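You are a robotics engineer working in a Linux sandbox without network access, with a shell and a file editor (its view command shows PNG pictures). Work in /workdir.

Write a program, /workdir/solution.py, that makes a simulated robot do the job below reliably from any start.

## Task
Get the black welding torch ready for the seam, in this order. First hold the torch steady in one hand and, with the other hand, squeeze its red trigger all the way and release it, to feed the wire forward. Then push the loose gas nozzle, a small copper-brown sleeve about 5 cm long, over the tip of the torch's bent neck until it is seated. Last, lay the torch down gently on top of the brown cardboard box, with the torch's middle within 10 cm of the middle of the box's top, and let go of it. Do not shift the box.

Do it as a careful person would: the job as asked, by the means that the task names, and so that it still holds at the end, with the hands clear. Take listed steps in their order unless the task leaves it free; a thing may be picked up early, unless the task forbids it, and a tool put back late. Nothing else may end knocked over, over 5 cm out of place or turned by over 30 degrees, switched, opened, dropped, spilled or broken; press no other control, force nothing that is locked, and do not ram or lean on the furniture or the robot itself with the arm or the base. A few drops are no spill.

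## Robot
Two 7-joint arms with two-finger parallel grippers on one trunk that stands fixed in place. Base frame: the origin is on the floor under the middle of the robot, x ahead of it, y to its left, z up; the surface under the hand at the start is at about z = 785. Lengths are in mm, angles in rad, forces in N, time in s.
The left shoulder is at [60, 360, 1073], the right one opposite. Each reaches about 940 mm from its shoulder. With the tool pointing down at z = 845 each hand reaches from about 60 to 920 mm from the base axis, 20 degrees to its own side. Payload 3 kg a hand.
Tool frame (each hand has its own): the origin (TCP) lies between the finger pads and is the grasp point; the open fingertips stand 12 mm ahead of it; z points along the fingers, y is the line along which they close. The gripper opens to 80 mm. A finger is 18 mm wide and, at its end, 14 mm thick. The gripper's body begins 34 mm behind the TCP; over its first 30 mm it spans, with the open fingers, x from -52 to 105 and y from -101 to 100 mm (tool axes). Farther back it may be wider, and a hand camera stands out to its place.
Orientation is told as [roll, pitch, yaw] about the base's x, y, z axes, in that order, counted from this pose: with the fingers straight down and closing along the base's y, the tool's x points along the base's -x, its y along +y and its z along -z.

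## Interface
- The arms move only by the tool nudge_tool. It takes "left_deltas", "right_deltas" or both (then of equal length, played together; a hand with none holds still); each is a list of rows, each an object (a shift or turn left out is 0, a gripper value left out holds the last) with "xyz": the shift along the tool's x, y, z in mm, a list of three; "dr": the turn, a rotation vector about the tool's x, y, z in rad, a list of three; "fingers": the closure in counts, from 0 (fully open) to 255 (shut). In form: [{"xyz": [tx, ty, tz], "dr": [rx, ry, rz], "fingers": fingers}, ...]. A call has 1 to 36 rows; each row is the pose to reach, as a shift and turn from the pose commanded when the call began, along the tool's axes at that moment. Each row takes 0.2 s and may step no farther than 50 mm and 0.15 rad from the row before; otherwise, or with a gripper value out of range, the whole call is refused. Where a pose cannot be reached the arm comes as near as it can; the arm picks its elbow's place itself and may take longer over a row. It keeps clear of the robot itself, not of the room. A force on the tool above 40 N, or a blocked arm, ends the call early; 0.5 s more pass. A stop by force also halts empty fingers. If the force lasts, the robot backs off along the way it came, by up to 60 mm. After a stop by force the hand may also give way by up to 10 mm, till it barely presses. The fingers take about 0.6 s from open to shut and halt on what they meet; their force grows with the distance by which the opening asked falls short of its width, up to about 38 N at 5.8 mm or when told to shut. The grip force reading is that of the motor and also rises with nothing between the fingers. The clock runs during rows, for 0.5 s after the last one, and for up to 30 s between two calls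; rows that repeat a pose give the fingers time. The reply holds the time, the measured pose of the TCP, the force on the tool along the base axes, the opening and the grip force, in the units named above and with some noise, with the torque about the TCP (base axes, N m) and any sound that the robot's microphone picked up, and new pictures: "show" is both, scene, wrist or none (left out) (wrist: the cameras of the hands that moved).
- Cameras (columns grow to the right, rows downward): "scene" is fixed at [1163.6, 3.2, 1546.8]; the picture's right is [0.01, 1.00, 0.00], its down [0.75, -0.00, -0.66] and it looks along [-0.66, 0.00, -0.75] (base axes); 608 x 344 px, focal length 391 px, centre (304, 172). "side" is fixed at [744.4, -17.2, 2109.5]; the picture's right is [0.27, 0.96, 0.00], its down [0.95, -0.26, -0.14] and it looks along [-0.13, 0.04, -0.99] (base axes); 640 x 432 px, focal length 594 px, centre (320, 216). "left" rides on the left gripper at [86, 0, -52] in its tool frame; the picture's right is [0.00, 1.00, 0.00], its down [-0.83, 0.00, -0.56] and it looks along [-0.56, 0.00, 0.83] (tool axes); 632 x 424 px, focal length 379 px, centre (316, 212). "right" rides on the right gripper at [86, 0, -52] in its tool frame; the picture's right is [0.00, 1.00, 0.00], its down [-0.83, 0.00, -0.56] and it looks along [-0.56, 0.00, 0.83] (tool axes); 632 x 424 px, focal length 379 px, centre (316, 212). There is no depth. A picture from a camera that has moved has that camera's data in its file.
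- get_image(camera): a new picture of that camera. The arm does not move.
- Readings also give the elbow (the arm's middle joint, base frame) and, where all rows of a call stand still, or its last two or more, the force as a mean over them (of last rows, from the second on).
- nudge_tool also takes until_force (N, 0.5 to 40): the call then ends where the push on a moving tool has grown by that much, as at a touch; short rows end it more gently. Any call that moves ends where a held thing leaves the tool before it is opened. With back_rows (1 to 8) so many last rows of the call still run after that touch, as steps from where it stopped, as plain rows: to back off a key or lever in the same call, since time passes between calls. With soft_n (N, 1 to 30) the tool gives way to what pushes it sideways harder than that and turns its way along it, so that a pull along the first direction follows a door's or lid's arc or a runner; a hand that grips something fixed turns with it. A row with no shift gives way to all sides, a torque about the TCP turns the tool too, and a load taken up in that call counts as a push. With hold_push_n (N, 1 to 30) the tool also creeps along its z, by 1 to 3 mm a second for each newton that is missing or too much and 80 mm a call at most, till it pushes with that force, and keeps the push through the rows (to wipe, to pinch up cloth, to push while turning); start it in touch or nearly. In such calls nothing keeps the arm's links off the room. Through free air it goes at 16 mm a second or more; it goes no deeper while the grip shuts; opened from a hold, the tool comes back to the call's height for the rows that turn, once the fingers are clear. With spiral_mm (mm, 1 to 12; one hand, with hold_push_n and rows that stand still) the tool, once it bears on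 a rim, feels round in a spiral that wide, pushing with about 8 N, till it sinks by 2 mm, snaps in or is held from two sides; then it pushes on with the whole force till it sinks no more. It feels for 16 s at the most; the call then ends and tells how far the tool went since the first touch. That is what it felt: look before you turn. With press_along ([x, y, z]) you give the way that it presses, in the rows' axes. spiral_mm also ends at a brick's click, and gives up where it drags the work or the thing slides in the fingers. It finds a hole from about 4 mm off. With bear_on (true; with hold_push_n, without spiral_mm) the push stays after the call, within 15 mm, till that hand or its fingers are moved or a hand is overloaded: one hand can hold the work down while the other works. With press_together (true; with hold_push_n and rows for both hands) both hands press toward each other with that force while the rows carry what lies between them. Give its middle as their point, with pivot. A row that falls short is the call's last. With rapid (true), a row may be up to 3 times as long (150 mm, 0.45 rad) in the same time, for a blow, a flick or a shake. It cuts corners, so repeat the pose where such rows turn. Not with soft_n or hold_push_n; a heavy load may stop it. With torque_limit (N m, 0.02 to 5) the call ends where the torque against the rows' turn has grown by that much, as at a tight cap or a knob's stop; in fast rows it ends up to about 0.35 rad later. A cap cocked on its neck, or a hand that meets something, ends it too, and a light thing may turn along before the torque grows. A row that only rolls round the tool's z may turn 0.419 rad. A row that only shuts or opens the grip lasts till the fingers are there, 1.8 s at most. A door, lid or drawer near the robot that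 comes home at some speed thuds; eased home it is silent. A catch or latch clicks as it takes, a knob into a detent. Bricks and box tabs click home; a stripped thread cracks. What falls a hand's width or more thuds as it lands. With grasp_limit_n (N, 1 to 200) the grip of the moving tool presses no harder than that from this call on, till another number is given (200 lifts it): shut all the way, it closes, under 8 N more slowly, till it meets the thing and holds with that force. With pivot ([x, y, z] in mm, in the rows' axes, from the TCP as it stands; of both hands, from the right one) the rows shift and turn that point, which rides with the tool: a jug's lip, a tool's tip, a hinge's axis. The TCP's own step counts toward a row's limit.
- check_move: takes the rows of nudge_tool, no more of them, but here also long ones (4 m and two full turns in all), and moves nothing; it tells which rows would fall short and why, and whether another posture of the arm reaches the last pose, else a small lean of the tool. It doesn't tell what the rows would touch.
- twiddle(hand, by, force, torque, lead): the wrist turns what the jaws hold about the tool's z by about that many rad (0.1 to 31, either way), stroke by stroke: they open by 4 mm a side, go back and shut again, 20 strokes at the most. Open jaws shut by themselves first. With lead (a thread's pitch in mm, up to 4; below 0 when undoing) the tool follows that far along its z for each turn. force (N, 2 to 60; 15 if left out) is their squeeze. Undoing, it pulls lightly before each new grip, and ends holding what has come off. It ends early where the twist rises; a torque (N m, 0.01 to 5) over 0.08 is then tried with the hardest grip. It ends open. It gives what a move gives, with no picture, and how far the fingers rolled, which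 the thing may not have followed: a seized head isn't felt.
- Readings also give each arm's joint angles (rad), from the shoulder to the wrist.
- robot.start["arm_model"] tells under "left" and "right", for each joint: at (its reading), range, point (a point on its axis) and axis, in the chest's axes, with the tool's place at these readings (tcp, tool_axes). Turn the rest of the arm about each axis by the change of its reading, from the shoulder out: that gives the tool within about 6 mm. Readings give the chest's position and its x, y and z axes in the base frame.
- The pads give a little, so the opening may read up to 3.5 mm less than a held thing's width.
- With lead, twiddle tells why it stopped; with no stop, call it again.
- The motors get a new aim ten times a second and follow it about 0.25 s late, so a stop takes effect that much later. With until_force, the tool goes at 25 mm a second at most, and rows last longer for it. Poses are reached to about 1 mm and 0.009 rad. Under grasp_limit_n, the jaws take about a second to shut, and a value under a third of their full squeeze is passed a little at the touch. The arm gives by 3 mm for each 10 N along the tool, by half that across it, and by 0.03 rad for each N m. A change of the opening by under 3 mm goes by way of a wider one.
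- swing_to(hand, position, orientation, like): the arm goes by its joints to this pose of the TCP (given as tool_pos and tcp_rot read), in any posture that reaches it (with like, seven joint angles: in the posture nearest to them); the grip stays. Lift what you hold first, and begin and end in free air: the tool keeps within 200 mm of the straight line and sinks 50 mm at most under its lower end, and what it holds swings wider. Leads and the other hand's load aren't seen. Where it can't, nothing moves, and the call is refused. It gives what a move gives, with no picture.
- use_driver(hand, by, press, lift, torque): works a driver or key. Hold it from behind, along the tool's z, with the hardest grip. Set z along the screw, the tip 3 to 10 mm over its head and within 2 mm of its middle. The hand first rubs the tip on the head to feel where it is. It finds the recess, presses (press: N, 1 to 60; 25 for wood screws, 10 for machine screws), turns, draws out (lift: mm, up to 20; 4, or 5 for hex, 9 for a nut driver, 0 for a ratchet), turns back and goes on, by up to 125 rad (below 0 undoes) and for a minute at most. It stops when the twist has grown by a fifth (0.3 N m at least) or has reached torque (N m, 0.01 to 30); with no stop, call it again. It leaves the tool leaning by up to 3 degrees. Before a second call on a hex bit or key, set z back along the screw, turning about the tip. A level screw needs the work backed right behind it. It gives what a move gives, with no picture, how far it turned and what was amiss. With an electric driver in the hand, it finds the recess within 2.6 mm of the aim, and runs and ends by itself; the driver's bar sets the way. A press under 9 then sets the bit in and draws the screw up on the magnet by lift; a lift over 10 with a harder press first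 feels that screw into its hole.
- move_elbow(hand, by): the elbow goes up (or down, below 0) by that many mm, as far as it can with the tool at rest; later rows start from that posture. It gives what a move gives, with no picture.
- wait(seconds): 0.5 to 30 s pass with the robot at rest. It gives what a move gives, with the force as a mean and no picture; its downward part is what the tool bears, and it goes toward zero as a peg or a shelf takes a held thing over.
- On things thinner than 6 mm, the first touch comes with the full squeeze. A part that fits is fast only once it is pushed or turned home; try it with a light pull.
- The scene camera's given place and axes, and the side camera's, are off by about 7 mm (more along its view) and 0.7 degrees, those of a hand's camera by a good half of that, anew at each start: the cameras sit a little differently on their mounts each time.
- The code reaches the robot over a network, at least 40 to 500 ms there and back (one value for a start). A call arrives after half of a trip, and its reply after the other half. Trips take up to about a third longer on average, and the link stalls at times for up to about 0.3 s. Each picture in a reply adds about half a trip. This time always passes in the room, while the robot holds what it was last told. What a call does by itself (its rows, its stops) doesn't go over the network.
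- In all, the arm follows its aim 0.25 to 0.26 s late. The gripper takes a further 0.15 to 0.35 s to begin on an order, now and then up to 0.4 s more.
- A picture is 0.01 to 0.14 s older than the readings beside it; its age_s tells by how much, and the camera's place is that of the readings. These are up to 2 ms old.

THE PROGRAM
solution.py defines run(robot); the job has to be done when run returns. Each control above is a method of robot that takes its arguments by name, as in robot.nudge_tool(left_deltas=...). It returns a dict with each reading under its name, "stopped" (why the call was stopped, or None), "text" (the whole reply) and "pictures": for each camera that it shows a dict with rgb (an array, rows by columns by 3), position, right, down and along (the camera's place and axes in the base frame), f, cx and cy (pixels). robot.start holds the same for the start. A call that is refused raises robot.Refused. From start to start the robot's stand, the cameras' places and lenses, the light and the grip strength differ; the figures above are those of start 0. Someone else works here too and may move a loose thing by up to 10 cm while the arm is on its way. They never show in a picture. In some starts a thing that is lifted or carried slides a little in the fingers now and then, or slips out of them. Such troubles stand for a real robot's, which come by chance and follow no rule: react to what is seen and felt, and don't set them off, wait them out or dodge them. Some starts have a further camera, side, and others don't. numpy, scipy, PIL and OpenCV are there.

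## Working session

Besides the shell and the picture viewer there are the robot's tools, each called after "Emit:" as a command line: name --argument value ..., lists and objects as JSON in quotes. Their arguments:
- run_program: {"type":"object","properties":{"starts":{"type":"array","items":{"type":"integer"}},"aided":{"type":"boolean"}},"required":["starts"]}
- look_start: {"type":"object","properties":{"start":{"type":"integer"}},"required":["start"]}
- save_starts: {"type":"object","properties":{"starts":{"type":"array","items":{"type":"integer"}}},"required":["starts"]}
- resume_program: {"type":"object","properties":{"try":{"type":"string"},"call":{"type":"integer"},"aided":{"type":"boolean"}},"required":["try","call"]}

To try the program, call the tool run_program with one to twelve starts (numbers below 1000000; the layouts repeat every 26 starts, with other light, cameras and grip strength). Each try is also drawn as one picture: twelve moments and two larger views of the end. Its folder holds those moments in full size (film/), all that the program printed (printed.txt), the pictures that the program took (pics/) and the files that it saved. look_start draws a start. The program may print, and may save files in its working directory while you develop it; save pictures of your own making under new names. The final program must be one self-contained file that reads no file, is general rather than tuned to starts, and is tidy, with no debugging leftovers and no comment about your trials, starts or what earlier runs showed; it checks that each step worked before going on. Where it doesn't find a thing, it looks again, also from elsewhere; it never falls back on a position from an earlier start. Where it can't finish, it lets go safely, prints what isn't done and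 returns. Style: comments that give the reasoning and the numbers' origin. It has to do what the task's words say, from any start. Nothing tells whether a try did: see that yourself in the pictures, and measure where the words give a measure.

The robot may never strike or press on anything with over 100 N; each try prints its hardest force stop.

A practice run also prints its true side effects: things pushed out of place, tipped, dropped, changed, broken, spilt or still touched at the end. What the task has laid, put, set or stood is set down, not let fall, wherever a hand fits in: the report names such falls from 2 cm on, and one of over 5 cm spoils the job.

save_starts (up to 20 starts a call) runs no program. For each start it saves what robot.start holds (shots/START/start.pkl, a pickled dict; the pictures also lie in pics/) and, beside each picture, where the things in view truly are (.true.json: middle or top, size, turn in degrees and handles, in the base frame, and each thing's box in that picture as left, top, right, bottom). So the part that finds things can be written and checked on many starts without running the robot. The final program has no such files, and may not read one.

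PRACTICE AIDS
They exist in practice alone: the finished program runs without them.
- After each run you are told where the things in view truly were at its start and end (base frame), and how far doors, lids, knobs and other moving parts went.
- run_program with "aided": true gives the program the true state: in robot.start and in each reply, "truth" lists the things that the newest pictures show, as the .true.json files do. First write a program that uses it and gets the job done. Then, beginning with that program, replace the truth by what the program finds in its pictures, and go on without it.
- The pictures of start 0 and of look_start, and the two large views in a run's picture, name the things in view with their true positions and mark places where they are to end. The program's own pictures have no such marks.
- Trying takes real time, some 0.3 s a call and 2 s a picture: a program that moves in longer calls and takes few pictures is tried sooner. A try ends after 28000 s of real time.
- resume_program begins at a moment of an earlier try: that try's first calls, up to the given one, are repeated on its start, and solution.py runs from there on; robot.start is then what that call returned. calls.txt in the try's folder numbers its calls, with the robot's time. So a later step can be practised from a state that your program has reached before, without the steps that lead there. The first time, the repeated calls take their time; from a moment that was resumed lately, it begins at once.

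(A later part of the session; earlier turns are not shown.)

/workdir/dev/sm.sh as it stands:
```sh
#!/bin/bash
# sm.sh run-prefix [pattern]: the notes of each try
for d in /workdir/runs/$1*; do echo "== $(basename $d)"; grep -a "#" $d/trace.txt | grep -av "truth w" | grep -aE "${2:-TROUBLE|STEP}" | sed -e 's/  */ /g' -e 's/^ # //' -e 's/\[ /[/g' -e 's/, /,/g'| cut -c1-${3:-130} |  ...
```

Emit:
run_program --starts '[7,8,9,10,11,12]' --aided true

```text
start 7: the program ran to its end; ended at 559 s after 252 calls; force stops 0; side effects: none; picture: runs/027_start7/film.png
truly, at the start (base frame, mm): welding torch middle [531.0, -124.0, 804.0], turned -90.0 degrees; torch trigger middle [552.0, -134.0, 803.0], turned to -0.0 degrees (shut 0.0, open 8.0); wire carton middle [790.0, -60.0, 820.0], turned -90.0 degrees; gas nozzle middle [600.0, 170.0, 811.0], turned -90.0 degrees; butt joint plate middle [764.0, 190.0, 787.0], turned -90.0 degrees; angle bracket middle [787.0, -250.0, 804.0], turned -90.0 degrees; fillet base plate middle [770.0, -250.0, 787.0], turned -90.0 degrees; butt joint plate middle [816.0, 190.0, 787.0], turned -90.0 degrees; box section offcut middle [830.0, 392.0, 812.0], turned 0.0 degrees; near frame rail middle [945.0, -208.0, 869.0], turned -90.0 degrees
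truly, at the end (base frame, mm): welding torch middle [737.0, -36.0, 865.0], turned -135.0 degrees; torch trigger middle [743.0, -57.0, 867.0], turned to -0.0 degrees (shut 0.0, open 8.0); wire carton middle [790.0, -60.0, 820.0], turned -90.0 degrees; torch cable middle [503.0, -639.0, 777.0]; box section offcut middle [830.0, 392.0, 812.0], turned 0.0 degrees; angle bracket middle [787.0, -250.0, 804.0], turned -90.0 degrees; fillet base plate middle [770.0, -250.0, 787.0], turned -90.0 degrees; gas nozzle middle [734.0, 131.0, 859.0], turned 61.0 degrees; butt joint plate middle [764.0, 190.0, 787.0], turned -90.0 degrees; butt joint plate middle [816.0, 190.0, 787.0], turned -90.0 degrees
truly, parts that move: torch trigger turns from 0 (shut) to 8 (open) degrees: -0 at the start, -0 to 8 on the way, -0 at the end; near clamp arm turns from 0 (shut) to 85 (open) degrees: 1.3 at the start, 1.3 to 1.3 on the way, 1.3 at the end; near clamp handle turns from 0 (shut) to 60 (open) degrees: -0 at the start, -0 to -0 on the way, -0 at the end
Trying again: induced slip
Trying again: the nozzle does not sit in the fingers as it was taken
The wire is fed, the nozzle is seated and the torch lies on the box.

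start 8: the program ran to its end; ended at 648 s after 261 calls; force stops 0; side effects: none; picture: runs/027_start8/film.png
truly, at the start (base frame, mm): welding torch middle [532.0, -74.0, 804.0], turned -90.0 degrees; torch trigger middle [552.0, -84.0, 803.0], turned to -0.0 degrees (shut 0.0, open 8.0); wire carton middle [790.0, -10.0, 820.0], turned -90.0 degrees; gas nozzle middle [600.0, 220.0, 811.0], turned -90.0 degrees; butt joint plate middle [764.0, 240.0, 787.0], turned -90.0 degrees; angle bracket middle [787.0, -200.0, 804.0], turned -90.0 degrees; fillet base plate middle [770.0, -200.0, 787.0], turned -90.0 degrees; butt joint plate middle [816.0, 240.0, 787.0], turned -90.0 degrees; box section offcut middle [830.0, 442.0, 812.0], turned 0.0 degrees; near frame rail middle [945.0, -158.0, 869.0], turned -90.0 degrees
truly, at the end (base frame, mm): welding torch middle [735.0, 13.0, 865.0], turned -135.0 degrees; torch trigger middle [742.0, -8.0, 867.0], turned to -0.0 degrees (shut 0.0, open 8.0); wire carton middle [790.0, -10.0, 820.0], turned -90.0 degrees; torch cable middle [503.0, -588.0, 776.0]; gas nozzle middle [733.0, 180.0, 859.0], turned 58.0 degrees; butt joint plate middle [764.0, 240.0, 787.0], turned -90.0 degrees; angle bracket middle [787.0, -200.0, 804.0], turned -90.0 degrees; fillet base plate middle [770.0, -200.0, 787.0], turned -90.0 degrees; butt joint plate middle [816.0, 240.0, 787.0], turned -90.0 degrees
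truly, parts that move: torch trigger turns from 0 (shut) to 8 (open) degrees: -0 at the start, -0 to 8 on the way, -0 at the end; near clamp arm turns from 0 (shut) to 85 (open) degrees: 1.3 at the start, 1.3 to 1.3 on the way, 1.3 at the end; near clamp handle turns from 0 (shut) to 60 (open) degrees: -0 at the start, -0 to -0 on the way, -0 at the end
Trying again: induced slip
Trying again: induced slip
The wire is fed, the nozzle is seated and the torch lies on the box.

start 9: the program ran to its end; ended at 767 s after 343 calls; force stops 0; side effects: torch/cap tipped; picture: runs/027_start9/film.png
truly, at the start (base frame, mm): welding torch middle [581.0, -124.0, 804.0], turned -90.0 degrees; torch trigger middle [602.0, -134.0, 803.0], turned to -0.0 degrees (shut 0.0, open 8.0); wire carton middle [840.0, -60.0, 820.0], turned -90.0 degrees; gas nozzle middle [650.0, 170.0, 811.0], turned -90.0 degrees; angle bracket middle [837.0, -250.0, 804.0], turned -90.0 degrees; butt joint plate middle [814.0, 190.0, 787.0], turned -90.0 degrees; fillet base plate middle [820.0, -250.0, 787.0], turned -90.0 degrees; butt joint plate middle [866.0, 190.0, 787.0], turned -90.0 degrees
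truly, at the end (base frame, mm): welding torch middle [784.0, -43.0, 865.0], turned -133.0 degrees; torch trigger middle [791.0, -63.0, 867.0], turned to -0.0 degrees (shut 0.0, open 8.0); wire carton middle [840.0, -60.0, 820.0], turned -90.0 degrees; torch cable middle [555.0, -641.0, 777.0]; gas nozzle middle [775.0, 126.0, 860.0], turned 42.0 degrees; fillet base plate middle [820.0, -250.0, 787.0], turned -90.0 degrees; angle bracket middle [837.0, -250.0, 804.0], turned -90.0 degrees; box section offcut middle [880.0, 392.0, 812.0], turned 0.0 degrees; butt joint plate middle [814.0, 190.0, 787.0], turned -90.0 degrees
truly, parts that move: torch trigger turns from 0 (shut) to 8 (open) degrees: -0 at the start, -0 to 8 on the way, -0 at the end; near clamp arm turns from 0 (shut) to 85 (open) degrees: 1.3 at the start, 1.3 to 1.3 on the way, 1.3 at the end
Trying again: induced slip
Trying again: induced slip
Trying again: stopped in row 13 (left hand): the held thing left the tool; the commanded pose is now the measured one
Trying again: the nozzle did not snap home
The wire is fed, the nozzle is seated and the torch lies on the box.

start 10: the program ran to its end; ended at 518 s after 237 calls; force stops 0; side effects: none; picture: runs/027_start10/film.png
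truly, at the start (base frame, mm): welding torch middle [531.0, -174.0, 804.0], turned -90.0 degrees; torch trigger middle [551.0, -184.0, 803.0], turned to -0.0 degrees (shut 0.0, open 8.0); wire carton middle [790.0, -110.0, 820.0], turned -90.0 degrees; gas nozzle middle [600.0, 120.0, 811.0], turned -90.0 degrees; angle bracket middle [787.0, -300.0, 804.0], turned -90.0 degrees; fillet base plate middle [770.0, -300.0, 787.0], turned -90.0 degrees; butt joint plate middle [764.0, 140.0, 787.0], turned -90.0 degrees; butt joint plate middle [816.0, 140.0, 787.0], turned -90.0 degrees; box section offcut middle [830.0, 342.0, 812.0], turned 0.0 degrees; near frame rail middle [945.0, -258.0, 869.0], turned -90.0 degrees
truly, at the end (base frame, mm): welding torch middle [733.0, -88.0, 865.0], turned -134.0 degrees; torch trigger middle [740.0, -109.0, 867.0], turned to -0.0 degrees (shut 0.0, open 8.0); wire carton middle [790.0, -110.0, 820.0], turned -90.0 degrees; angle bracket middle [787.0, -300.0, 804.0], turned -90.0 degrees; fillet base plate middle [770.0, -300.0, 787.0], turned -90.0 degrees; box section offcut middle [830.0, 342.0, 812.0], turned 0.0 degrees; torch cable middle [504.0, -690.0, 776.0]; gas nozzle middle [726.0, 80.0, 859.0], turned 48.0 degrees; butt joint plate middle [764.0, 140.0, 787.0], turned -90.0 degrees
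truly, parts that move: torch trigger turns from 0 (shut) to 8 (open) degrees: -0 at the start, -0 to 8 on the way, -0 at the end
Trying again: induced slip
The wire is fed, the nozzle is seated and the torch lies on the box.

start 11: the program ran to its end; ended at 603 s after 242 calls; force stops 0; side effects: none; picture: runs/027_start11/film.png
truly, at the start (base frame, mm): welding torch middle [531.0, -124.0, 804.0], turned -90.0 degrees; torch trigger middle [552.0, -134.0, 803.0], turned to -0.0 degrees (shut 0.0, open 8.0); wire carton middle [790.0, -60.0, 820.0], turned -90.0 degrees; gas nozzle middle [600.0, 170.0, 811.0], turned -90.0 degrees; butt joint plate middle [764.0, 190.0, 787.0], turned -90.0 degrees; fillet base plate middle [770.0, -250.0, 787.0], turned -90.0 degrees; angle bracket middle [787.0, -250.0, 804.0], turned -90.0 degrees; butt joint plate middle [816.0, 190.0, 787.0], turned -90.0 degrees; box section offcut middle [830.0, 392.0, 812.0], turned 0.0 degrees
truly, at the end (base frame, mm): welding torch middle [745.0, -41.0, 865.0], turned -135.0 degrees; torch trigger middle [752.0, -62.0, 867.0], turned to -0.0 degrees (shut 0.0, open 8.0); wire carton middle [798.0, -62.0, 820.0], turned -91.0 degrees; torch cable middle [506.0, -640.0, 778.0]; box section offcut middle [830.0, 392.0, 812.0], turned 0.0 degrees; angle bracket middle [787.0, -250.0, 804.0], turned -90.0 degrees; fillet base plate middle [770.0, -250.0, 787.0], turned -90.0 degrees; gas nozzle middle [743.0, 127.0, 860.0], turned 59.0 degrees; butt joint plate middle [764.0, 190.0, 787.0], turned -90.0 degrees; butt joint plate middle [816.0, 190.0, 787.0], turned -90.0 degrees
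truly, parts that move: torch trigger turns from 0 (shut) to 8 (open) degrees: -0 at the start, -0 to 8 on the way, -0 at the end
Trying again: induced slip
The wire is fed, the nozzle is seated and the torch lies on the box.

start 12: the program ran to its end; ended at 842 s after 382 calls; force stops 0; side effects: none; picture: runs/027_start12/film.png
truly, at the start (base frame, mm): welding torch middle [532.0, -74.0, 804.0], turned -90.0 degrees; torch trigger middle [552.0, -84.0, 803.0], turned to -0.0 degrees (shut 0.0, open 8.0); wire carton middle [790.0, -10.0, 820.0], turned -90.0 degrees; gas nozzle middle [600.0, 220.0, 811.0], turned -90.0 degrees; angle bracket middle [787.0, -200.0, 804.0], turned -90.0 degrees; fillet base plate middle [770.0, -200.0, 787.0], turned -90.0 degrees; butt joint plate middle [764.0, 240.0, 787.0], turned -90.0 degrees; butt joint plate middle [816.0, 240.0, 787.0], turned -90.0 degrees; box section offcut middle [830.0, 442.0, 812.0], turned 0.0 degrees; near frame rail middle [945.0, -158.0, 869.0], turned -90.0 degrees; square tube middle [964.0, 411.0, 865.0], turned 0.0 degrees
truly, at the end (base frame, mm): welding torch middle [733.0, 12.0, 865.0], turned -134.0 degrees; torch trigger middle [740.0, -9.0, 867.0], turned to -0.0 degrees (shut 0.0, open 8.0); wire carton middle [790.0, -10.0, 820.0], turned -90.0 degrees; torch cable middle [504.0, -590.0, 777.0]; gas nozzle middle [726.0, 180.0, 860.0], turned -121.0 degrees; box section offcut middle [830.0, 442.0, 812.0], turned 0.0 degrees; butt joint plate middle [764.0, 240.0, 787.0], turned -90.0 degrees; angle bracket middle [787.0, -200.0, 804.0], turned -90.0 degrees; fillet base plate middle [770.0, -200.0, 787.0], turned -90.0 degrees; butt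 joint plate middle [816.0, 240.0, 787.0], turned -90.0 degrees
truly, parts that move: torch trigger turns from 0 (shut) to 8 (open) degrees: -0 at the start, -0 to 8 on the way, -0 at the end; near clamp arm turns from 0 (shut) to 85 (open) degrees: 1.3 at the start, 1.3 to 1.3 on the way, 1.3 at the end
Trying again: induced slip
Trying again: stopped in row 18 (left hand): the held thing left the tool; the commanded pose is now the measured one
Trying again: induced slip
Trying again: stopped in row 1 (left hand): the held thing left the tool; the commanded pose is now the measured one
Trying again: induced slip
The wire is fed, the nozzle is seated and the torch lies on the box.
```

```bash
cd /workdir; dev/sm.sh 027_start9 "FAULT|TROUBLE|STEP|nozzle|push|entered|tip" 90; dev/sm.sh 027_start7 "FAULT|TROUBLE|STEP|nozzle|push|entered|tip" 90; dev/sm.sh 027_start12 "FAULT|TROUBLE|STEP|push|entered|tip" 70; dev/sm.sh 027_start11 "FAULT|TROUBLE|STEP|seek carton|free" 60; dev/sm.sh 027_start10 "push|on tip" 60
```

```text
== 027_start9
STEP survey;STEP lay_out;STEP feed_wire;FAULT torch2;TROUBLE induced slip;STEP lay_out;STEP feed_wire;STEP fit_nozzle;seek nozzle [650.26 169.65 837.19] [-180. -0. 180.] 0.95;nozzle rooms [17. 35. 41. 8. 70. 81. 75.];nozzle check [0.25 -0.02 -0.03] 0.91 [0.82,0.428,-0.463,2.185,-0.773,0.347,1.66];held nozzle [0.05 -0.07 -0.14] [0.1 0.1 0. ] 0.8 17.8;tip [1.03 2.88 -5.13] [-2.5 0.8 -0.5] 0.86 [541.14 129.59 823.42];FAULT wait;TROUBLE induced slip;STEP fit_nozzle;seek nozzle [514.91 152.86 792.77] [-0.5 -90. 134.5] 0.84;seek nozzle [514.62 152.6 793.52] [-0.5 -90. 134.6] 0.86;nozzle rooms [59.];nozzle check [0.71 0.15 -0.02] 0.96 [0.77,0.243,-0.258,2.442,2.028,0.225,0.897];TROUBLE stopped in row 13 (left hand): the held thing left the tool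; the commanded pose is;STEP fit_nozzle;seek nozzle [539.65 183.76 793.16] [1.1 -90. 102.6] 0.92;nozzle rooms [71.];nozzle check [0.07 -0.28 -0.01] 0.98 [0.333,0.255,-0.054,2.414,1.283,0.531,0.934];held nozzle [-0.08 -0.1 1.08] [0.1 -0.1 -0. ] 0.94 17.0;tip [2.4 3.3 -6.59] [-3.9 1. -0.9] 0.89 [539.82 127.37 821.71];held nozzle [0.14 -0.3 0.36] [0.2 0.1 0. ] 0.95 17.0;tip [-0.42 0.51 0.26] [1.3 0.2 -0.2] 0.96 [540.42 127.8 833.34];entered 66.44 None;push 24 13.59 49.91 ;on tip 59.4 59.18 score 6.78 0.91;push 9 19.71 42.49 ;push 12 21.24 40.62 ;push 15 23.41 38.62 ;push 18 24.28 36.21 ;push 21 25.08 34.48 ;push 24 17.3 26.78 ;push 27 17.31 25.38 ;push 30 18.62 24.59 ;TROUBLE the nozzle did not snap home;on tip 46.46 46.72 score 6.83 0.8;STEP lay_on_carton;STEP None;
== 027_start7
STEP survey;STEP lay_out;STEP feed_wire;STEP fit_nozzle;seek nozzle [599.35 169.49 837.73] [-180. -0. 180.] 0.86;nozzle rooms [23. 33. 45. 2. 60. 66. 75.];nozzle check [0.42 -0.06 -0.01] 0.8 [0.351,0.293,0.052,2.299,-1.133,0.476,1.932];FAULT carry1;TROUBLE induced slip;STEP fit_nozzle;seek nozzle [637.75 190.08 793.79] [-0.1 -90. 30. ] 0.77;nozzle rooms [56.];nozzle check [-0.02 0.47 0.01] 0.89 [0.223,0.74,-0.075,1.531,0.405,1.37,0.49];held nozzle [-0.03 0. 0.6 ] [-0. -0. 0.] 0.35 0.0;TROUBLE the nozzle does not sit in the fingers as it was taken;STEP fit_nozzle;seek nozzle [492.29 207.49 793.97] [-1.6 -90. 140.9] 0.91;nozzle rooms [81.];nozzle check [0.12 0.72 0.01] 0.78 [0.206,0.166,0.206,2.524,2.183,0.166,0.674];held nozzle [-0.18 0.04 0.66] [-0. -0.2 0. ] 0.82 17.1;tip [2.39 2.87 -4.54] [-3.9 0.3 -0.2] 0.73 [510.81 138.73 824.22];entered 66.24 None;push 24 23.3 27.57 snap;on tip 44.97 45.01 score 6.26 0.87;STEP lay_on_carton;STEP None;
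== 027_start12
STEP survey;STEP lay_out;STEP feed_wire;FAULT torch3;TROUBLE induced slip;STEP lay_out;STEP feed_wire;STEP fit_nozzle;TROUBLE stopped in row 18 (left hand): the held thing left the tool; t;STEP fit_nozzle;FAULT carry2;TROUBLE induced slip;STEP fit_nozzle;TROUBLE stopped in row 1 (left hand): the held thing left the tool; th;STEP fit_nozzle;FAULT carry4;TROUBLE induced slip;STEP fit_nozzle;tip [2.75 3. -7.15] [-4.9 0.9 -0.8] 0.57 [511.06 179.77 818.99];tip [-0.61 -0.34 2.46] [3. 0. -0.2] 0.96 [510.29 179.52 839.28];entered 65.6 None;push 24 11.65 22.69 ;on tip 59.93 60.18 score 6.53 0.91;push 9 19.81 43.33 ;push 12 20.84 40.86 ;push 15 22.51 40.07 ;push 18 17.53 34.02 ;push 21 17.75 30.86 ;push 24 17.76 28.11 snap;on tip 45.72 46.16 score 6.81 0.89;STEP lay_on_carton;STEP None;
== 027_start11
STEP survey;seek carton [791.08 -61.31 854.08] [-0.1 -0.1 -0.2] 0.95;STEP lay_out;seek carton [791.2 -61.36 854.04] [-0.1 -0. -0.2] 0.97;STEP feed_wire;seek carton [791.18 -61.34 853.96] [-0.2 -0. -0.3] 0.97;STEP fit_nozzle;FAULT bycarton;TROUBLE induced slip;seek carton [799.18 -63.27 854.26] [-0.2 -0. -1.4] 0.99;STEP fit_nozzle;free nozzle [663.44 -2.53 801.34] [0. 20. 175.9] 10.55 66;seek carton [799.09 -63.01 854.24] [-0.2 0. -1.3] 1.0;STEP lay_on_carton;seek carton [799.26 -63.41 853.9 ] [-0. -0. -1.3] 0.92;STEP None;
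== 027_start10
push 24 7.26 21.18 ;on tip 59.99 60.12 score 6.53 0.93;push 9 19.77 44.47 ;push 12 20.54 41.35 ;push 15 20.91 38.68 ;push 18 18.86 34.43 ;push 21 18.84 32.08 ;push 24 18.77 29.15 ;push 27 18.2 25.98 ;push 30 18.99 22.8 snap;on tip 46.28 46.53 score 6.27 0.72;
```

```bash
cd /workdir && wc -l dev/p*.py && cat dev/mk.sh && cat dev/p6_*.py
```

```text
   81 dev/p1_base.py
  122 dev/p2_shapes.py
  294 dev/p3_vision.py
  161 dev/p4_find.py
  175 dev/p5_hand.py
  675 dev/p6_job.py
 1508 total
#!/bin/bash
# usage: mk.sh [experiment file]; builds solution.py with the development hook
cd /workdir; cat dev/p[0-9]_*.py $1 dev/hook.py > solution.py; python3 -c "import ast;ast.parse(open('solution.py').read())"
# ------------------------------------------------------------------------------- the job

TABLE = 785.0  # the task's figure; the survey measures it
# Where each hand surveys the bench, and from where: distance, yaw, pitch, roll, and the
# shift of the aim.  The wide spread of yaws and tilts is what pins down a camera's seat.
SURVEY_MIDDLE = {"left": np.array([600.0, 190.0, TABLE]), "right": np.array([560.0, -110.0, TABLE])}
SURVEY_VIEWS = [(400, 0.0, 0.55, 0.0, 0, 0), (288, -1.29, -0.2, 0.2, 60, -80), (286, 1.3, -0.2, -0.19, 31, 80)]
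SURVEY_LAST = {"left": (398, -0.64, 0.7, 0.45, -60, -78), "right": (420, -0.15, -0.1, 0.0, 160, 0)}
# Aims for a search of the bench: x from the table's edge, y toward the hand's own side.
SWEEP = [(120, 200), (120, 0), (280, 200), (120, 400), (280, 400), (280, 0), (120, -180)]

TORCH_MIDDLE = np.array([4.0, 33.0, 0.0])  # of the box round the torch, in its frame
BALANCE = -66.0                # the torch balances here on its x, with the cable hanging from it
# For the trigger both hands come from above.  Leaning apart by 15 degrees each, they
# clear each other from 83 mm on, and their cameras still clear the neck and the cable.
APART = np.radians(15)
HOLD_AT = -108.0
SQUEEZED = (39.0, 46.8)        # handle and trigger are 48.5 mm wide, and 46 or less with the trigger at its stop
TIP_HEADING = np.radians(130)  # for the nozzle; more would bring the tip to the table's edge, less strain the cable
WAITING = 135.0                # for the mouth, on the tip's axis: from there the camera sees the whole tip
SEATED = COLLAR + 4            # a mouth seen nearer than this is against the collar
NOZZLE_GRIP = 18.0             # from the narrow end, where the taper ends
SLANT = np.radians(30)         # of the fingers to the nozzle's axis; keeps the hand off the table when that is level
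# On the carton the torch gets the heading to which the stiff cable would turn it anyway.
# The point of its frame that comes over the top's middle leaves the torch's middle 50 mm
# from there and its balance 45 mm inside the edge, with the cable short of the bracket.
CARTON_HEADING, OVER_MIDDLE = np.radians(80), np.array([-14.0, -14.0, 0.0])


class Lost(Trouble):
    """A search of the whole bench did not show a thing."""


def over(direction, camera):
    """Tool axes for a grasp from above across a rod, with the camera toward one end."""
    return axes(direction * direction[2] - Z, camera * direction)


def opening_at(at):
    """For the handle 6 mm to spare on each side, for the thinner neck 8."""
    return 48 if at < 0 else 30


def face(torch):
    """Which side of a lying torch is up: +1 if its neck bends to the left, else -1."""
    return np.sign(torch.R[2, 2])


def lying_torch(point, at, angle, up):
    """The level torch with this heading that has a point of its own frame at a place."""
    R = axes(up * Z, level(angle))
    return Pose(at - R @ point, R)


def flat(torch, point):
    """The torch made level about a point of its own frame."""
    return lying_torch(point, torch.at(point), heading(torch.R[:, 0]), face(torch))


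def standing(nozzle):
    return abs(nozzle.R[2, 2]) > 0.9


def slant_of(held):
    """The angle between the fingers and the nozzle that they hold."""
    return np.arctan2(held.R[0, 2], held.R[2, 2])


def before_fingertips(slant):
    """The nozzle's pose in the tool's frame with its narrow end against the fingertips' upper edges."""
    return Pose(np.array([9.0, 0.0, 12.0]), axes(turn(slant * Y) @ Z, X))


def on_tip(torch, held, s):
    """The left tool's pose that has the nozzle on the tip's axis, with its mouth at s."""
    return nozzle_on(torch, s) * held.inverse()


def beside_tip(torch, held, s):
    """Like on_tip, but 50 mm off the axis, on the side away from the table's edge."""
    pose = on_tip(torch, held, s)
    return pose.shifted(50 * np.sign(pose.R[0, 1]) * pose.R[:, 1] + 5 * Z)


class Job:
    def __init__(self, robot):
        readings = dict(robot.start)
        self.left = Hand(robot, readings, "left", 1, np.radians(-200))
        self.right = Hand(robot, readings, "right", -1, np.radians(-115))
        self.table = self.edge = None
        self.torch = self.nozzle = self.carton = None  # their poses, where last seen
        self.mouth = np.inf  # how far out on the tip's axis the nozzle's mouth was last seen
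        self.surveys = 0
        self.wire_fed = self.nozzle_offered = self.seated = self.laid_down = False

    def next_step(self):
        """Looks how things stand, which also checks the step before.  None when all is done."""
        if self.table is None:
            return self.survey
        self.seek_carton()
        self.seek_torch()
        if self.nozzle_offered and not self.seated:
            self.right.park()
            self.see_mouth(self.two_views(self.left, self.torch.at(tip_line(75)), 240), self.torch)
            self.seated = self.mouth < SEATED
        if self.seated:  # a torch that slipped and fell onto the carton is laid down anew
            return None if self.laid_down and self.on_carton() else self.lay_on_carton
        if not self.workable(self.torch, 1):
            return self.lay_out
        return self.fit_nozzle if self.wire_fed else self.feed_wire

    def not_done(self):
        steps = [("feeding the wire", self.wire_fed), ("seating the nozzle", self.seated),
                 ("laying the torch on the box", False)]
        return ", ".join(name for name, done in steps if not done)

    # ---- looking

    def survey(self):
        """Calibrates both hand cameras, and finds the table's height and its near edge."""
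        self.park()
        found, elsewhere = [], 30 * self.surveys * level(2.0 * self.surveys)
        self.surveys += 1
        for hand in (self.left, self.right):
            middle, side = SURVEY_MIDDLE[hand.name] + elsewhere, hand.side
            views = [hand.look(aim_camera(middle + [dx, dy * side, 0], distance, tool_axes(yaw * side, pitch, roll * side)))
                     for distance, yaw, pitch, roll, dx, dy in SURVEY_VIEWS + [SURVEY_LAST[hand.name]]]
            hand.mount, table, spots = calibrate(views, middle, TABLE)
            say('mount', hand.mount * [1, 1, 1, 1000, 1000, 1000], table, len(spots))
            if len(spots) < 150:
                raise Trouble(f"the {hand.name} camera finds too little on the table to go by")
            found.append((table, np.sort(spots[:, 0])[2]))
            if hand is self.left:
                self.nozzle, _ = find_standing_nozzle(views, table)
                hand.park()
        self.table, self.edge = found[0][0], min(edge for _, edge in found)
        self.carton, _ = find_carton(views, self.table)
        self.torch, _ = find_torch(views, self.table, LEVEL)
        say('survey', self.table, self.edge, self.nozzle and self.nozzle.p, self.carton.p, self.torch and self.torch.p)

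    def two_views(self, hand, aim, distance):
        """From the shoulder's side, and the more slanted the farther off the aim is."""
        away = aim - hand.shoulder
        slant = np.clip((np.linalg.norm(away[:2]) - 650) / 600, 0, 0.45)
        views = []
        for aside, pitch in ((-0.5, 0.3), (0.5, 0.0)):
            pose = aim_camera(aim, distance, tool_axes(heading(away) / 2 + aside * hand.side, pitch - slant))
            pose = pose.shifted(max(self.table + 150 - pose.p[2], 0) * Z)  # over the carton, with the torch on it
            stopped = hand.move(pose, fingers=OPEN)  # any pose near it will do
            if stopped:
                raise Trouble(stopped)
            views.append(hand.look())
        return views

    def seek(self, hand, what, find, least, last, middle, distance):
        """Looks where a thing was last seen, then all over the bench.

        A thing at the rim of a picture is easily misjudged, so it counts as found only
        where the camera was aimed at its middle.
        """
        aims = [np.array([self.edge + x, y * hand.side, self.table]) for x, y in SWEEP]
        if last:
            aims = [last.at(middle)] + sorted(aims, key=lambda aim: np.linalg.norm(aim - last.p))
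        for aim in aims:
            for _ in range(3):
                aim[0] = np.clip(aim[0], self.edge, self.edge + 380)  # the bench ends at a frame
                pose, sure = find(self.two_views(hand, aim, distance))
                say('seek', what, pose and pose.p, pose and eul(pose.R), sure)
                if sure < 0.85 * least:
                    break
                if np.linalg.norm(pose.at(middle)[:2] - aim[:2]) < 50:
                    if sure >= least:
                        return pose
                    break
                aim = pose.at(middle)
        raise Lost(f"the {what} is not to be seen")

    def seek_carton(self):
        self.carton = self.seek(self.right, "carton", lambda views: find_carton(views, self.table), 0.55,
                                self.carton, -CARTON_HEIGHT * Z, 420)

    def seek_torch(self):
        def find(views):
            fits = [find_torch(views, self.table, LEVEL)]
            if self.seated:
                fits.append(find_torch(views, self.carton.p[2], OVERHANGING))
            return max(fits, key=lambda fit: fit[1])

        self.torch = self.seek(self.right, "torch", find, 0.48, self.torch, np.array([15.0, 15.0, -15.0]), 330)

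    def seek_nozzle(self):
        def find(views):
            upright = find_standing_nozzle(views, self.table)
            return upright if upright[1] > 0.8 else max(
                upright, find_lying_nozzle(views, self.table, self.torch), key=lambda fit: fit[1])

        self.nozzle = self.seek(self.left, "nozzle", find, 0.75, self.nozzle, NOZZLE_MIDDLE, 250)

    def see_mouth(self, views, torch):
        """Notes whether the nozzle is on the tip, and how far."""
        nozzle = find_nozzle_on_tip(views, torch)
        self.mouth = mouth_at(torch, nozzle) if nozzle else np.inf
        self.nozzle = nozzle or self.nozzle

    def measure_held_torch(self, held):
        """The torch can turn in the fingers, mostly about the line along which they close.

        Returns its pose in the right tool's frame, and the left camera's views.
        """
        guess, grip = self.right.pose * held, held.inverse().p
        aim = guess.at([60, 20, 0])
        yaw = heading(aim - [400, 500, 0])  # from the left arm's side of the bench
        views = [self.left.look(aim_camera(aim, 320, tool_axes(yaw + aside, -0.4))) for aside in (0.35, -0.35)]
        pose = search(TORCH, views, guess, grip, [8, 1.5, 3, 0.06, 0.2, 0.03], (8, 4, 2))
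        pose, _ = refine(TORCH, views, pose, grip, [8, 2, 3, 0.06, 0.15, 0.03])
        sure = rate(TORCH, views, pose)
        say('held', (guess.inverse() * pose).at(grip) - grip, eul(guess.R.T @ pose.R), sure)
        if sure < 0.42:
            raise Trouble("the torch is not to be seen in the hand")
        return self.right.pose.inverse() * pose, views

    # ---- keeping clear

    def room(self, points, *things):
        """The least distance of points from the carton and from things given as (shape, pose)."""
        beyond = abs(self.carton.local(points) + CARTON_HEIGHT / 2 * Z) - [CARTON_HALF, CARTON_HALF, CARTON_HEIGHT / 2]
        gaps = [np.linalg.norm(np.maximum(beyond, 0), axis=1) + np.minimum(beyond.max(1), 0)]
        gaps += [cdist(points, pose.at(shape.centre)) - shape.radius for shape, pose in things if pose]
        return min(gap.min() for gap in gaps)

    def ground(self, torch):
        """The level on which the torch lies."""
        return self.carton.p[2] if torch.p[2] > self.carton.p[2] else self.table

    def park(self):
        for hand in sorted((self.left, self.right), key=lambda hand: -hand.pose.p[2]):
            hand.park()

    # ---- taking and putting down

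    def take(self, hand, grasp, opening, widths, what):
        """From just over a grasp: down with a light touch, and shut on a thing of known width."""
        hand.go(grasp.shifted(-22 * grasp.R[:, 2]), step=15, fingers=closure(opening), within=2, until_force=8)
        if hand.move(grasp, step=5, until_force=6) and hand.gap(grasp) > 4:
            raise Trouble(f"the {hand.name} hand met something on its way to the {what}")
        if not widths[0] < hand.grip(SHUT) < widths[1]:
            raise Trouble(f"the {hand.name} hand shut to {hand.width} mm, which is not the {what}")
        hand.taken_at = hand.pose

    def release(self, hand):
        """Opens by 16 mm, draws the fingers back along themselves, and rises."""
        hand.grip(closure(hand.width + 16))
        hand.taken_at = None
        hand.move(hand.pose.shifted(-30 * hand.pose.R[:, 2]), step=10)
        hand.move(hand.pose.shifted(100 * Z), step=30)

    def touch_down(self, hand, goal):
        """Lowers what a hand holds till it rests, which should be at the goal."""
        if not hand.move(goal.shifted(12 * Z), step=10, until_force=8):
            hand.move(hand.pose.shifted((goal.p[2] - 8 - hand.pose.p[2]) * Z), step=2, until_force=5)
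        say('touch', hand.pose.p - goal.p)

    def let_go(self):
        """Puts back whatever the hands hold, and takes them out of the way."""
        for hand in (self.left, self.right):
            place = hand.taken_at
            try:
                if place and hand.width > 5:
                    if hand is self.left:
                        self.carry(place)
                    else:
                        height = max(place.p[2] + 20, hand.pose.p[2])
                        hand.move(Pose(np.append(place.p[:2], height), place.R), step=15, swing=0.08)
                    self.touch_down(hand, place)
            except Trouble as trouble:
                print(f"While putting back: {trouble}")
            if hand.pose.p[2] < (self.table or TABLE) + 200:
                self.release(hand)
            hand.taken_at = None
        self.park()

    def across(self, torch, at, back=0.0, aside=0.0, wanted=5.0):
        """A grasp across the torch that leans back and aside, and the room that it leaves.

        The lean aside changes by no more than it takes to keep the wide gripper off the carton.
        """
        along, fingers, options = torch.R[:, 0], finger_points(opening_at(at)), []
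        ground = self.ground(torch)
        for lean in sorted(np.radians(range(-20, 21, 2)), key=lambda lean: abs(lean - aside)):
            grasp = Pose(torch.at(at * X), turn(lean * along) @ over(along, -1) @ turn(-back * Y))
            grasp = grasp.shifted(max(ground + 2.5 - grasp.at(fingers)[:, 2].min(), 0) * Z)
            options.append((grasp, self.room(grasp.at(np.vstack([HAND_BODY, fingers])))))
< truncated lines 304-413 >
...d the carton allow.

        Should it slip out, it then has little way to fall and to roll.
        """
        left = self.left
        start, (pose_at, _) = left.pose, left.way(goal)
        way = [pose_at(share) for share in np.linspace(0, 1, 15)]
        for height in self.table + np.arange(50, 160, 10):
            poses = [Pose(np.append(pose.p[:2], height), pose.R) for pose in way]
            if all(self.room(pose.at(HAND_BODY), (TORCH, self.torch)) > 10 and  # the nozzle reaches 36 mm from the TCP
                   self.room(pose.p[None], (TORCH, self.torch)) > 40 for pose in poses):
                break
        if abs(height - start.p[2]) > 5:
            left.go(poses[0], step=10)
        self.nozzle = Pose(np.append(poses[7].p[:2], self.table), DOWN)  # where to look for it first
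        left.go(poses[-1], step=15, swing=0.08)

    def nozzle_grasps(self):
        """Grasps that let the hand later push the nozzle on level, close over the table.

        The fingers slant to the nozzle's axis, with the camera on the mouth's side: by 30
        degrees if it stands; by 57 if it lies, which is all that the table allows.
        """
        at, mouth = self.nozzle.at(NOZZLE_GRIP * Z), self.nozzle.R[:, 2]
        if standing(self.nozzle):
            return [Pose(at, tool_axes(yaw, -SLANT)) for yaw in np.radians([30, 0, -30, 60, -60, -90, -120])]
        return [Pose(np.append(at[:2], max(at[2], self.table + 16.5)), tool_axes(heading(-mouth), np.radians(33)))]

    def take_nozzle(self, grasp, opening, widths):
        left, was = self.left, self.nozzle
        left.go(grasp.shifted(140 * Z), fingers=closure(max(opening, 60)))
        view = left.look(grasp.shifted(-60 * grasp.R[:, 2]), step=20)
        spread = [3, 3, 0.3, 0.003, 0.003, 0.003] if standing(was) else [0.3, 3, 3, 0.05, 0.005, 0.001]
        pose, sure = refine(NOZZLE, [view], was, NOZZLE_MIDDLE, spread)
        say('nozzle check', pose.p - was.p, sure, left.reading('joint angles'))
        if sure < 0.55:  # someone may have moved it meanwhile
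            raise Trouble("the nozzle is no longer where it was")
        self.nozzle = pose
        self.take(left, grasp.shifted(pose.at(NOZZLE_GRIP * Z) - was.at(NOZZLE_GRIP * Z)), opening, widths, "nozzle")

    def free_nozzle(self):
        """Takes a nozzle that is too near the carton or the torch any way it can, and puts it in the open."""
        left, nozzle, options = self.left, self.nozzle, []
        middle, things = nozzle.at(NOZZLE_MIDDLE), [(TORCH, self.torch)]
        for yaw in heading(nozzle.R[:, 2]) + np.radians(np.arange(0, 360, 15)):
            for pitch, roll in np.radians([(0, 0), (20, 0), (33, 0), (-20, 0), (0, 15), (0, -15), (20, 15), (20, -15)]):
                R = tool_axes(yaw, pitch, roll)
                slant = abs(R[:, 1] @ nozzle.R[:, 2])
                if 0.55 < slant < 0.96:
                    continue
                opening = 66 if slant > 0.9 else 26 + 24 * slant  # end to end, or across
                fingers = finger_points(opening)
                grasp = Pose(middle, R)
                grasp = grasp.shifted(max(self.table + 2.5 - grasp.at(fingers)[:, 2].min(), 0) * Z)
                room = self.room(grasp.at(np.vstack([HAND_BODY, fingers])), *things)
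                options.append((min(room, 8) - abs(pitch) - 4 * abs(roll) - 3 * slant - abs(wrap(yaw)) / 4, room, grasp, opening))
        _, room, grasp, opening = max(options, key=lambda option: option[0])
        say('free nozzle', grasp.p, eul(grasp.R @ DOWN), room, opening)
        if room < 0:
            raise Trouble("there is no room for the hand at the nozzle")
        self.take_nozzle(grasp, opening, (48, 56) if opening > 60 else (13, 21))
        spots = [np.array([self.edge + x, middle[1] + y, middle[2]]) for x in (140, 170) for y in range(-100, 301, 20)]
        spot = max(spots, key=lambda spot: min(self.room(spot[None], *things), 130) - np.linalg.norm(spot - middle) / 10)
        place = left.pose.shifted(spot - middle)
        self.carry(place)
        self.touch_down(left, place)
        self.nozzle = nozzle.shifted(spot - middle)
        self.release(left)

    def fetch_nozzle(self):
        """Picks up the nozzle and brings it level before the tip.  Returns its pose in the tool's frame."""
        left, hanging = self.left, self.mouth < np.inf
        for _ in range(2):
            if not hanging:
                self.seek_nozzle()
            grasps = self.nozzle_grasps()
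            rooms = [self.room(grasp.at(np.vstack([HAND_BODY, finger_points(36)])), (TORCH, self.torch)) for grasp in grasps]
            say('nozzle rooms', np.round(rooms))
            if max(rooms) > 2 or hanging:
                break
            self.free_nozzle()
        else:
            raise Trouble("there is no room for the hand at the nozzle")
        self.take_nozzle(grasps[np.argmax(np.minimum(rooms, 15))], 36, (14.5, 20))
        # The fingers centre the nozzle and lay its axis along their pads.
        held = left.pose.inverse() * self.nozzle
        mouth = unit(held.R[:, 2] * [1, 0, 1])
        held = Pose(held.at(NOZZLE_GRIP * Z) * [1, 0, 1] - NOZZLE_GRIP * mouth, axes(mouth, X))
        if hanging:
            left.go(left.pose.shifted((WAITING - self.mouth) * self.torch.R @ TIP_AXIS), step=5)
            left.taken_at, self.mouth = left.pose, np.inf
        self.approach_tip(held)
        return held

    def approach_tip(self, held):
        """Tilts the hand first and turns it last; the direct way would flip the wrist into a joint's end."""
        left, goal = self.left, beside_tip(self.raised(self.torch), held, WAITING)
        yaw, lean = yaw_and_lean(goal.R)
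        if standing(left.pose * held):
            self.carry(Pose(left.pose.p, tool_axes(left.yaw)))
        self.carry(Pose(goal.p, turn((yaw - 1.05) * Z) @ turn(lean) @ DOWN))
        self.carry(goal)
        say('waiting', left.reading('joint angles'))

    def raised(self, torch):
        """The torch tilted about its handle's rear till the left hand clears the table with the nozzle."""
        rear, ahead = torch.at([-125 * X, tip_line(150)])
        along = level(heading(torch.R[:, 0]))
        return torch.turned((self.table + 48 - ahead[2]) / np.dot(ahead - rear, along) * np.cross(along, Z), rear)

    def measure_held_nozzle(self, held, view):
        """It can slide and tilt between the pads."""
        left, pivot = self.left, NOZZLE_GRIP * Z
        guess = left.pose * held
        pose = search(NOZZLE, [view], guess, pivot, [1.5, 0.2, 4, 0.005, 0.07, 0.001], (2, 1), 600)
        pose, sure = refine(NOZZLE, [view], pose, pivot, [1, 0.3, 4, 0.01, 0.04, 0.001], guess)
        say('held nozzle', guess.local(pose.at(53 * Z)) - 53 * Z, eul(guess.R.T @ pose.R), sure, left.width)
        if sure < 0.5 or left.width < 15:
            raise Trouble("the nozzle does not sit in the fingers as it was taken")
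        return left.pose.inverse() * pose

    def measure_tip(self, neck, held):
        """Raises the tip, and looks at it from the side and from straight ahead.

        Returns the torch's pose in the right tool's frame and the nozzle's in the left one's.
        """
        left, right = self.left, self.right
        # The steeper the hand, the higher and nearer it has to come to have the whole tip in view.
        steep = max(slant_of(held) - SLANT, 0)
        for _ in range(4):
            right.go(self.raised(right.pose * neck) * neck.inverse(), step=6, swing=0.04, within=3)
            guess, grip = right.pose * neck, neck.inverse().p
            views = [left.look(place(guess, held, WAITING - 40 * steep).shifted(55 * steep * Z), step=15)
                     for place in (beside_tip, on_tip)]
            held = self.measure_held_nozzle(held, views[-1])
            pose = search(TIP, views, guess, grip, [3, 2, 2, 0.12, 0.03, 0.03], (8, 4, 2))  # it may roll in the fingers
            pose, sure = refine(TIP, views, pose, grip, [4, 3, 3, 0.15, 0.04, 0.04], guess)
            say('tip', pose.at(tip_line(70)) - guess.at(tip_line(70)), eul(guess.R.T @ pose.R), sure, pose.at(tip_line(150)))
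            neck = right.pose.inverse() * pose
            if sure > 0.6 and pose.at(tip_line(150))[2] > self.table + 38:
                return neck, held
        raise Trouble("the torch's tip is not to be seen at rest")

    def push(self, torch, held, depths):
        """Pushes the nozzle toward the collar, then eases off.  Returns whether it snapped home.

        It rubs with 18 N and has to pass a bead at 24 N.  The two arms give by about 0.8 mm
        for each newton, so the hand aims beyond the collar: by each of the depths in turn.
        """
        left, out = self.left, torch.R @ TIP_AXIS
        left.heard, reached = "", COLLAR - mouth_at(torch, left.pose * held)
        for depth in depths:
            left.move(left.pose.shifted((reached - depth) * out), step=2.5, until_force=27)
            reached, load = depth, left.force() @ out
            say('push', depth, load, mouth_at(torch, left.pose * held), left.heard)
            if self.right.width < 10:
                raise Trouble("the torch slipped out of the fingers")
            if "snap" in left.heard or load > 32:
                break
        left.move(left.pose.shifted(0.8 * load * out), step=4)
        return "snap" in left.heard

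    def slide_on(self, neck, held):
        """Over the tip and the holder's shoulder, with a light touch, and then home."""
        left, right = self.left, self.right
        for _ in range(3):
            neck, held = self.measure_tip(neck, held)
            torch = right.pose * neck
            if on_tip(torch, held, COLLAR).at(HAND_BODY)[:, 2].min() < self.table + 3:
                raise Trouble("the nozzle has tilted too far in the fingers")
            left.go(on_tip(torch, held, TIP_END + 8), step=5, within=1)
            place, left.taken_at, self.nozzle_offered = left.taken_at, None, True
            stopped = left.move(on_tip(torch, held, HOLDER_END - 8), step=2.5, until_force=10)
            say('entered', mouth_at(torch, left.pose * held), stopped)
            if left.width < 10:
                raise Trouble("the nozzle slipped out of the fingers")
            if not stopped or mouth_at(torch, left.pose * held) < HOLDER_END - 6:
                snapped = self.push(torch, held, [24])  # in one go, or the nozzle creeps in the fingers
                left.grip(closure(30))
                return neck, snapped
            left.go(on_tip(torch, held, WAITING), step=5)
            left.taken_at = place
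        raise Trouble("the nozzle does not go over the tip")

    def press_home(self, neck, slant):
        """Where the grip is too weak to take the nozzle past the bead, the fingertips press on its end."""
        left, torch, held = self.left, self.right.pose * neck, before_fingertips(slant)
        behind = on_tip(torch, held, HOLDER_END + 12)
        self.see_mouth([left.look(pose, step=10, fingers=closure(40)) for pose in (behind, behind.shifted(40 * Z))], torch)
        if self.mouth > HOLDER_END - 2:
            raise Trouble("the nozzle does not hold on the tip")
        torch = torch.shifted(self.nozzle.p - nozzle_on(torch, self.mouth).p)
        left.go(on_tip(torch, held, self.mouth + 8), step=8, within=1.5, fingers=closure(7))  # the wire passes between
        # In short steps: a push that lasts after the snap can wrench the torch out of a weak grip.
        if not self.push(torch, held, range(9, 31, 3)):
            raise Trouble("the nozzle did not snap home")

    def fit_nozzle(self):
        left, right = self.left, self.right
        right.park()
        stuck = self.mouth < HOLDER_END - 2  # then it holds by itself, and only needs pressing home
        held = before_fingertips(SLANT) if stuck else self.fetch_nozzle()
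        if stuck:
            left.go(Pose(left.pose.p, tool_axes(TIP_HEADING - 1.05, 1.0)))
            self.approach_tip(held)
        slant = slant_of(held)
        neck = self.take_torch(85 if slant < 0.8 else 70)  # a steeper left hand needs more room
        if stuck:
            right.go(self.raised(right.pose * neck) * neck.inverse(), step=6, swing=0.04, within=3)
            snapped = False
        else:
            neck, snapped = self.slide_on(neck, held)
        if not snapped:
            self.press_home(neck, slant)
        self.release(left)
        left.park()
        self.touch_down(right, right.taken_at)
        self.release(right)

    # ---- third step: onto the carton

    def on_carton(self):
        """The task allows the torch's middle 100 mm from the top's; 20 are kept in hand."""
        middle = self.carton.local(self.torch.at(TORCH_MIDDLE))
        say('middle on the carton', middle)
        return np.linalg.norm(middle[:2]) < 80 and abs(middle[2] - TORCH_AXIS_HEIGHT) < 15

    def lay_on_carton(self):
        def place():
            return lying_torch(OVER_MIDDLE, self.carton.p + TORCH_AXIS_HEIGHT * Z, CARTON_HEADING, face(self.torch))

        self.laid_down = False
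        self.left.park()
        # Upright, the tool gets 805 mm from the shoulder at that height.  Leaning it brings
        # the wrist, 200 mm behind the fingers, nearer; 55 mm are kept in hand for levelling.
        far = np.linalg.norm((place().at(BALANCE * X) - self.right.shoulder)[:2])
        held = self.take_torch(aside=-max(far - 750, 0) / 200)
        for _ in range(3):
            goal = place()
            held, views = self.carry_torch(held, goal)
            carton, sure = find_carton(views, self.table)  # someone may have moved it meanwhile
            say('carton again', carton.p - self.carton.p, sure)
            if sure < 0.5 or np.linalg.norm(carton.p - self.carton.p) < 20:
                self.set_torch_down(held, goal)
                self.laid_down = True
                self.right.park()
                return
            self.carton = carton
            self.left.park()
        raise Trouble("the carton does not stay in its place")


def run(robot):
    job = Job(robot)
    patience = 14  # a slip or a missed grasp is worth many tries, a search of the whole bench only two
    try:
        while patience > 0:
            try:
                step = job.next_step()
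                say('STEP', step and step.__name__)
                if step is None:
                    job.park()
                    print("The wire is fed, the nozzle is seated and the torch lies on the box.")
                    return
                patience -= 0.25
                step()
            except (Trouble, robot.Refused) as trouble:
                print(f"Trying again: {trouble}"[:140])
                say('TROUBLE', trouble)
                patience -= 6 if isinstance(trouble, Lost) else 0.75
                job.let_go()
    except (Trouble, robot.Refused) as trouble:
        print(f"Cannot go on: {trouble}")
    print("Not done:", job.not_done())
```

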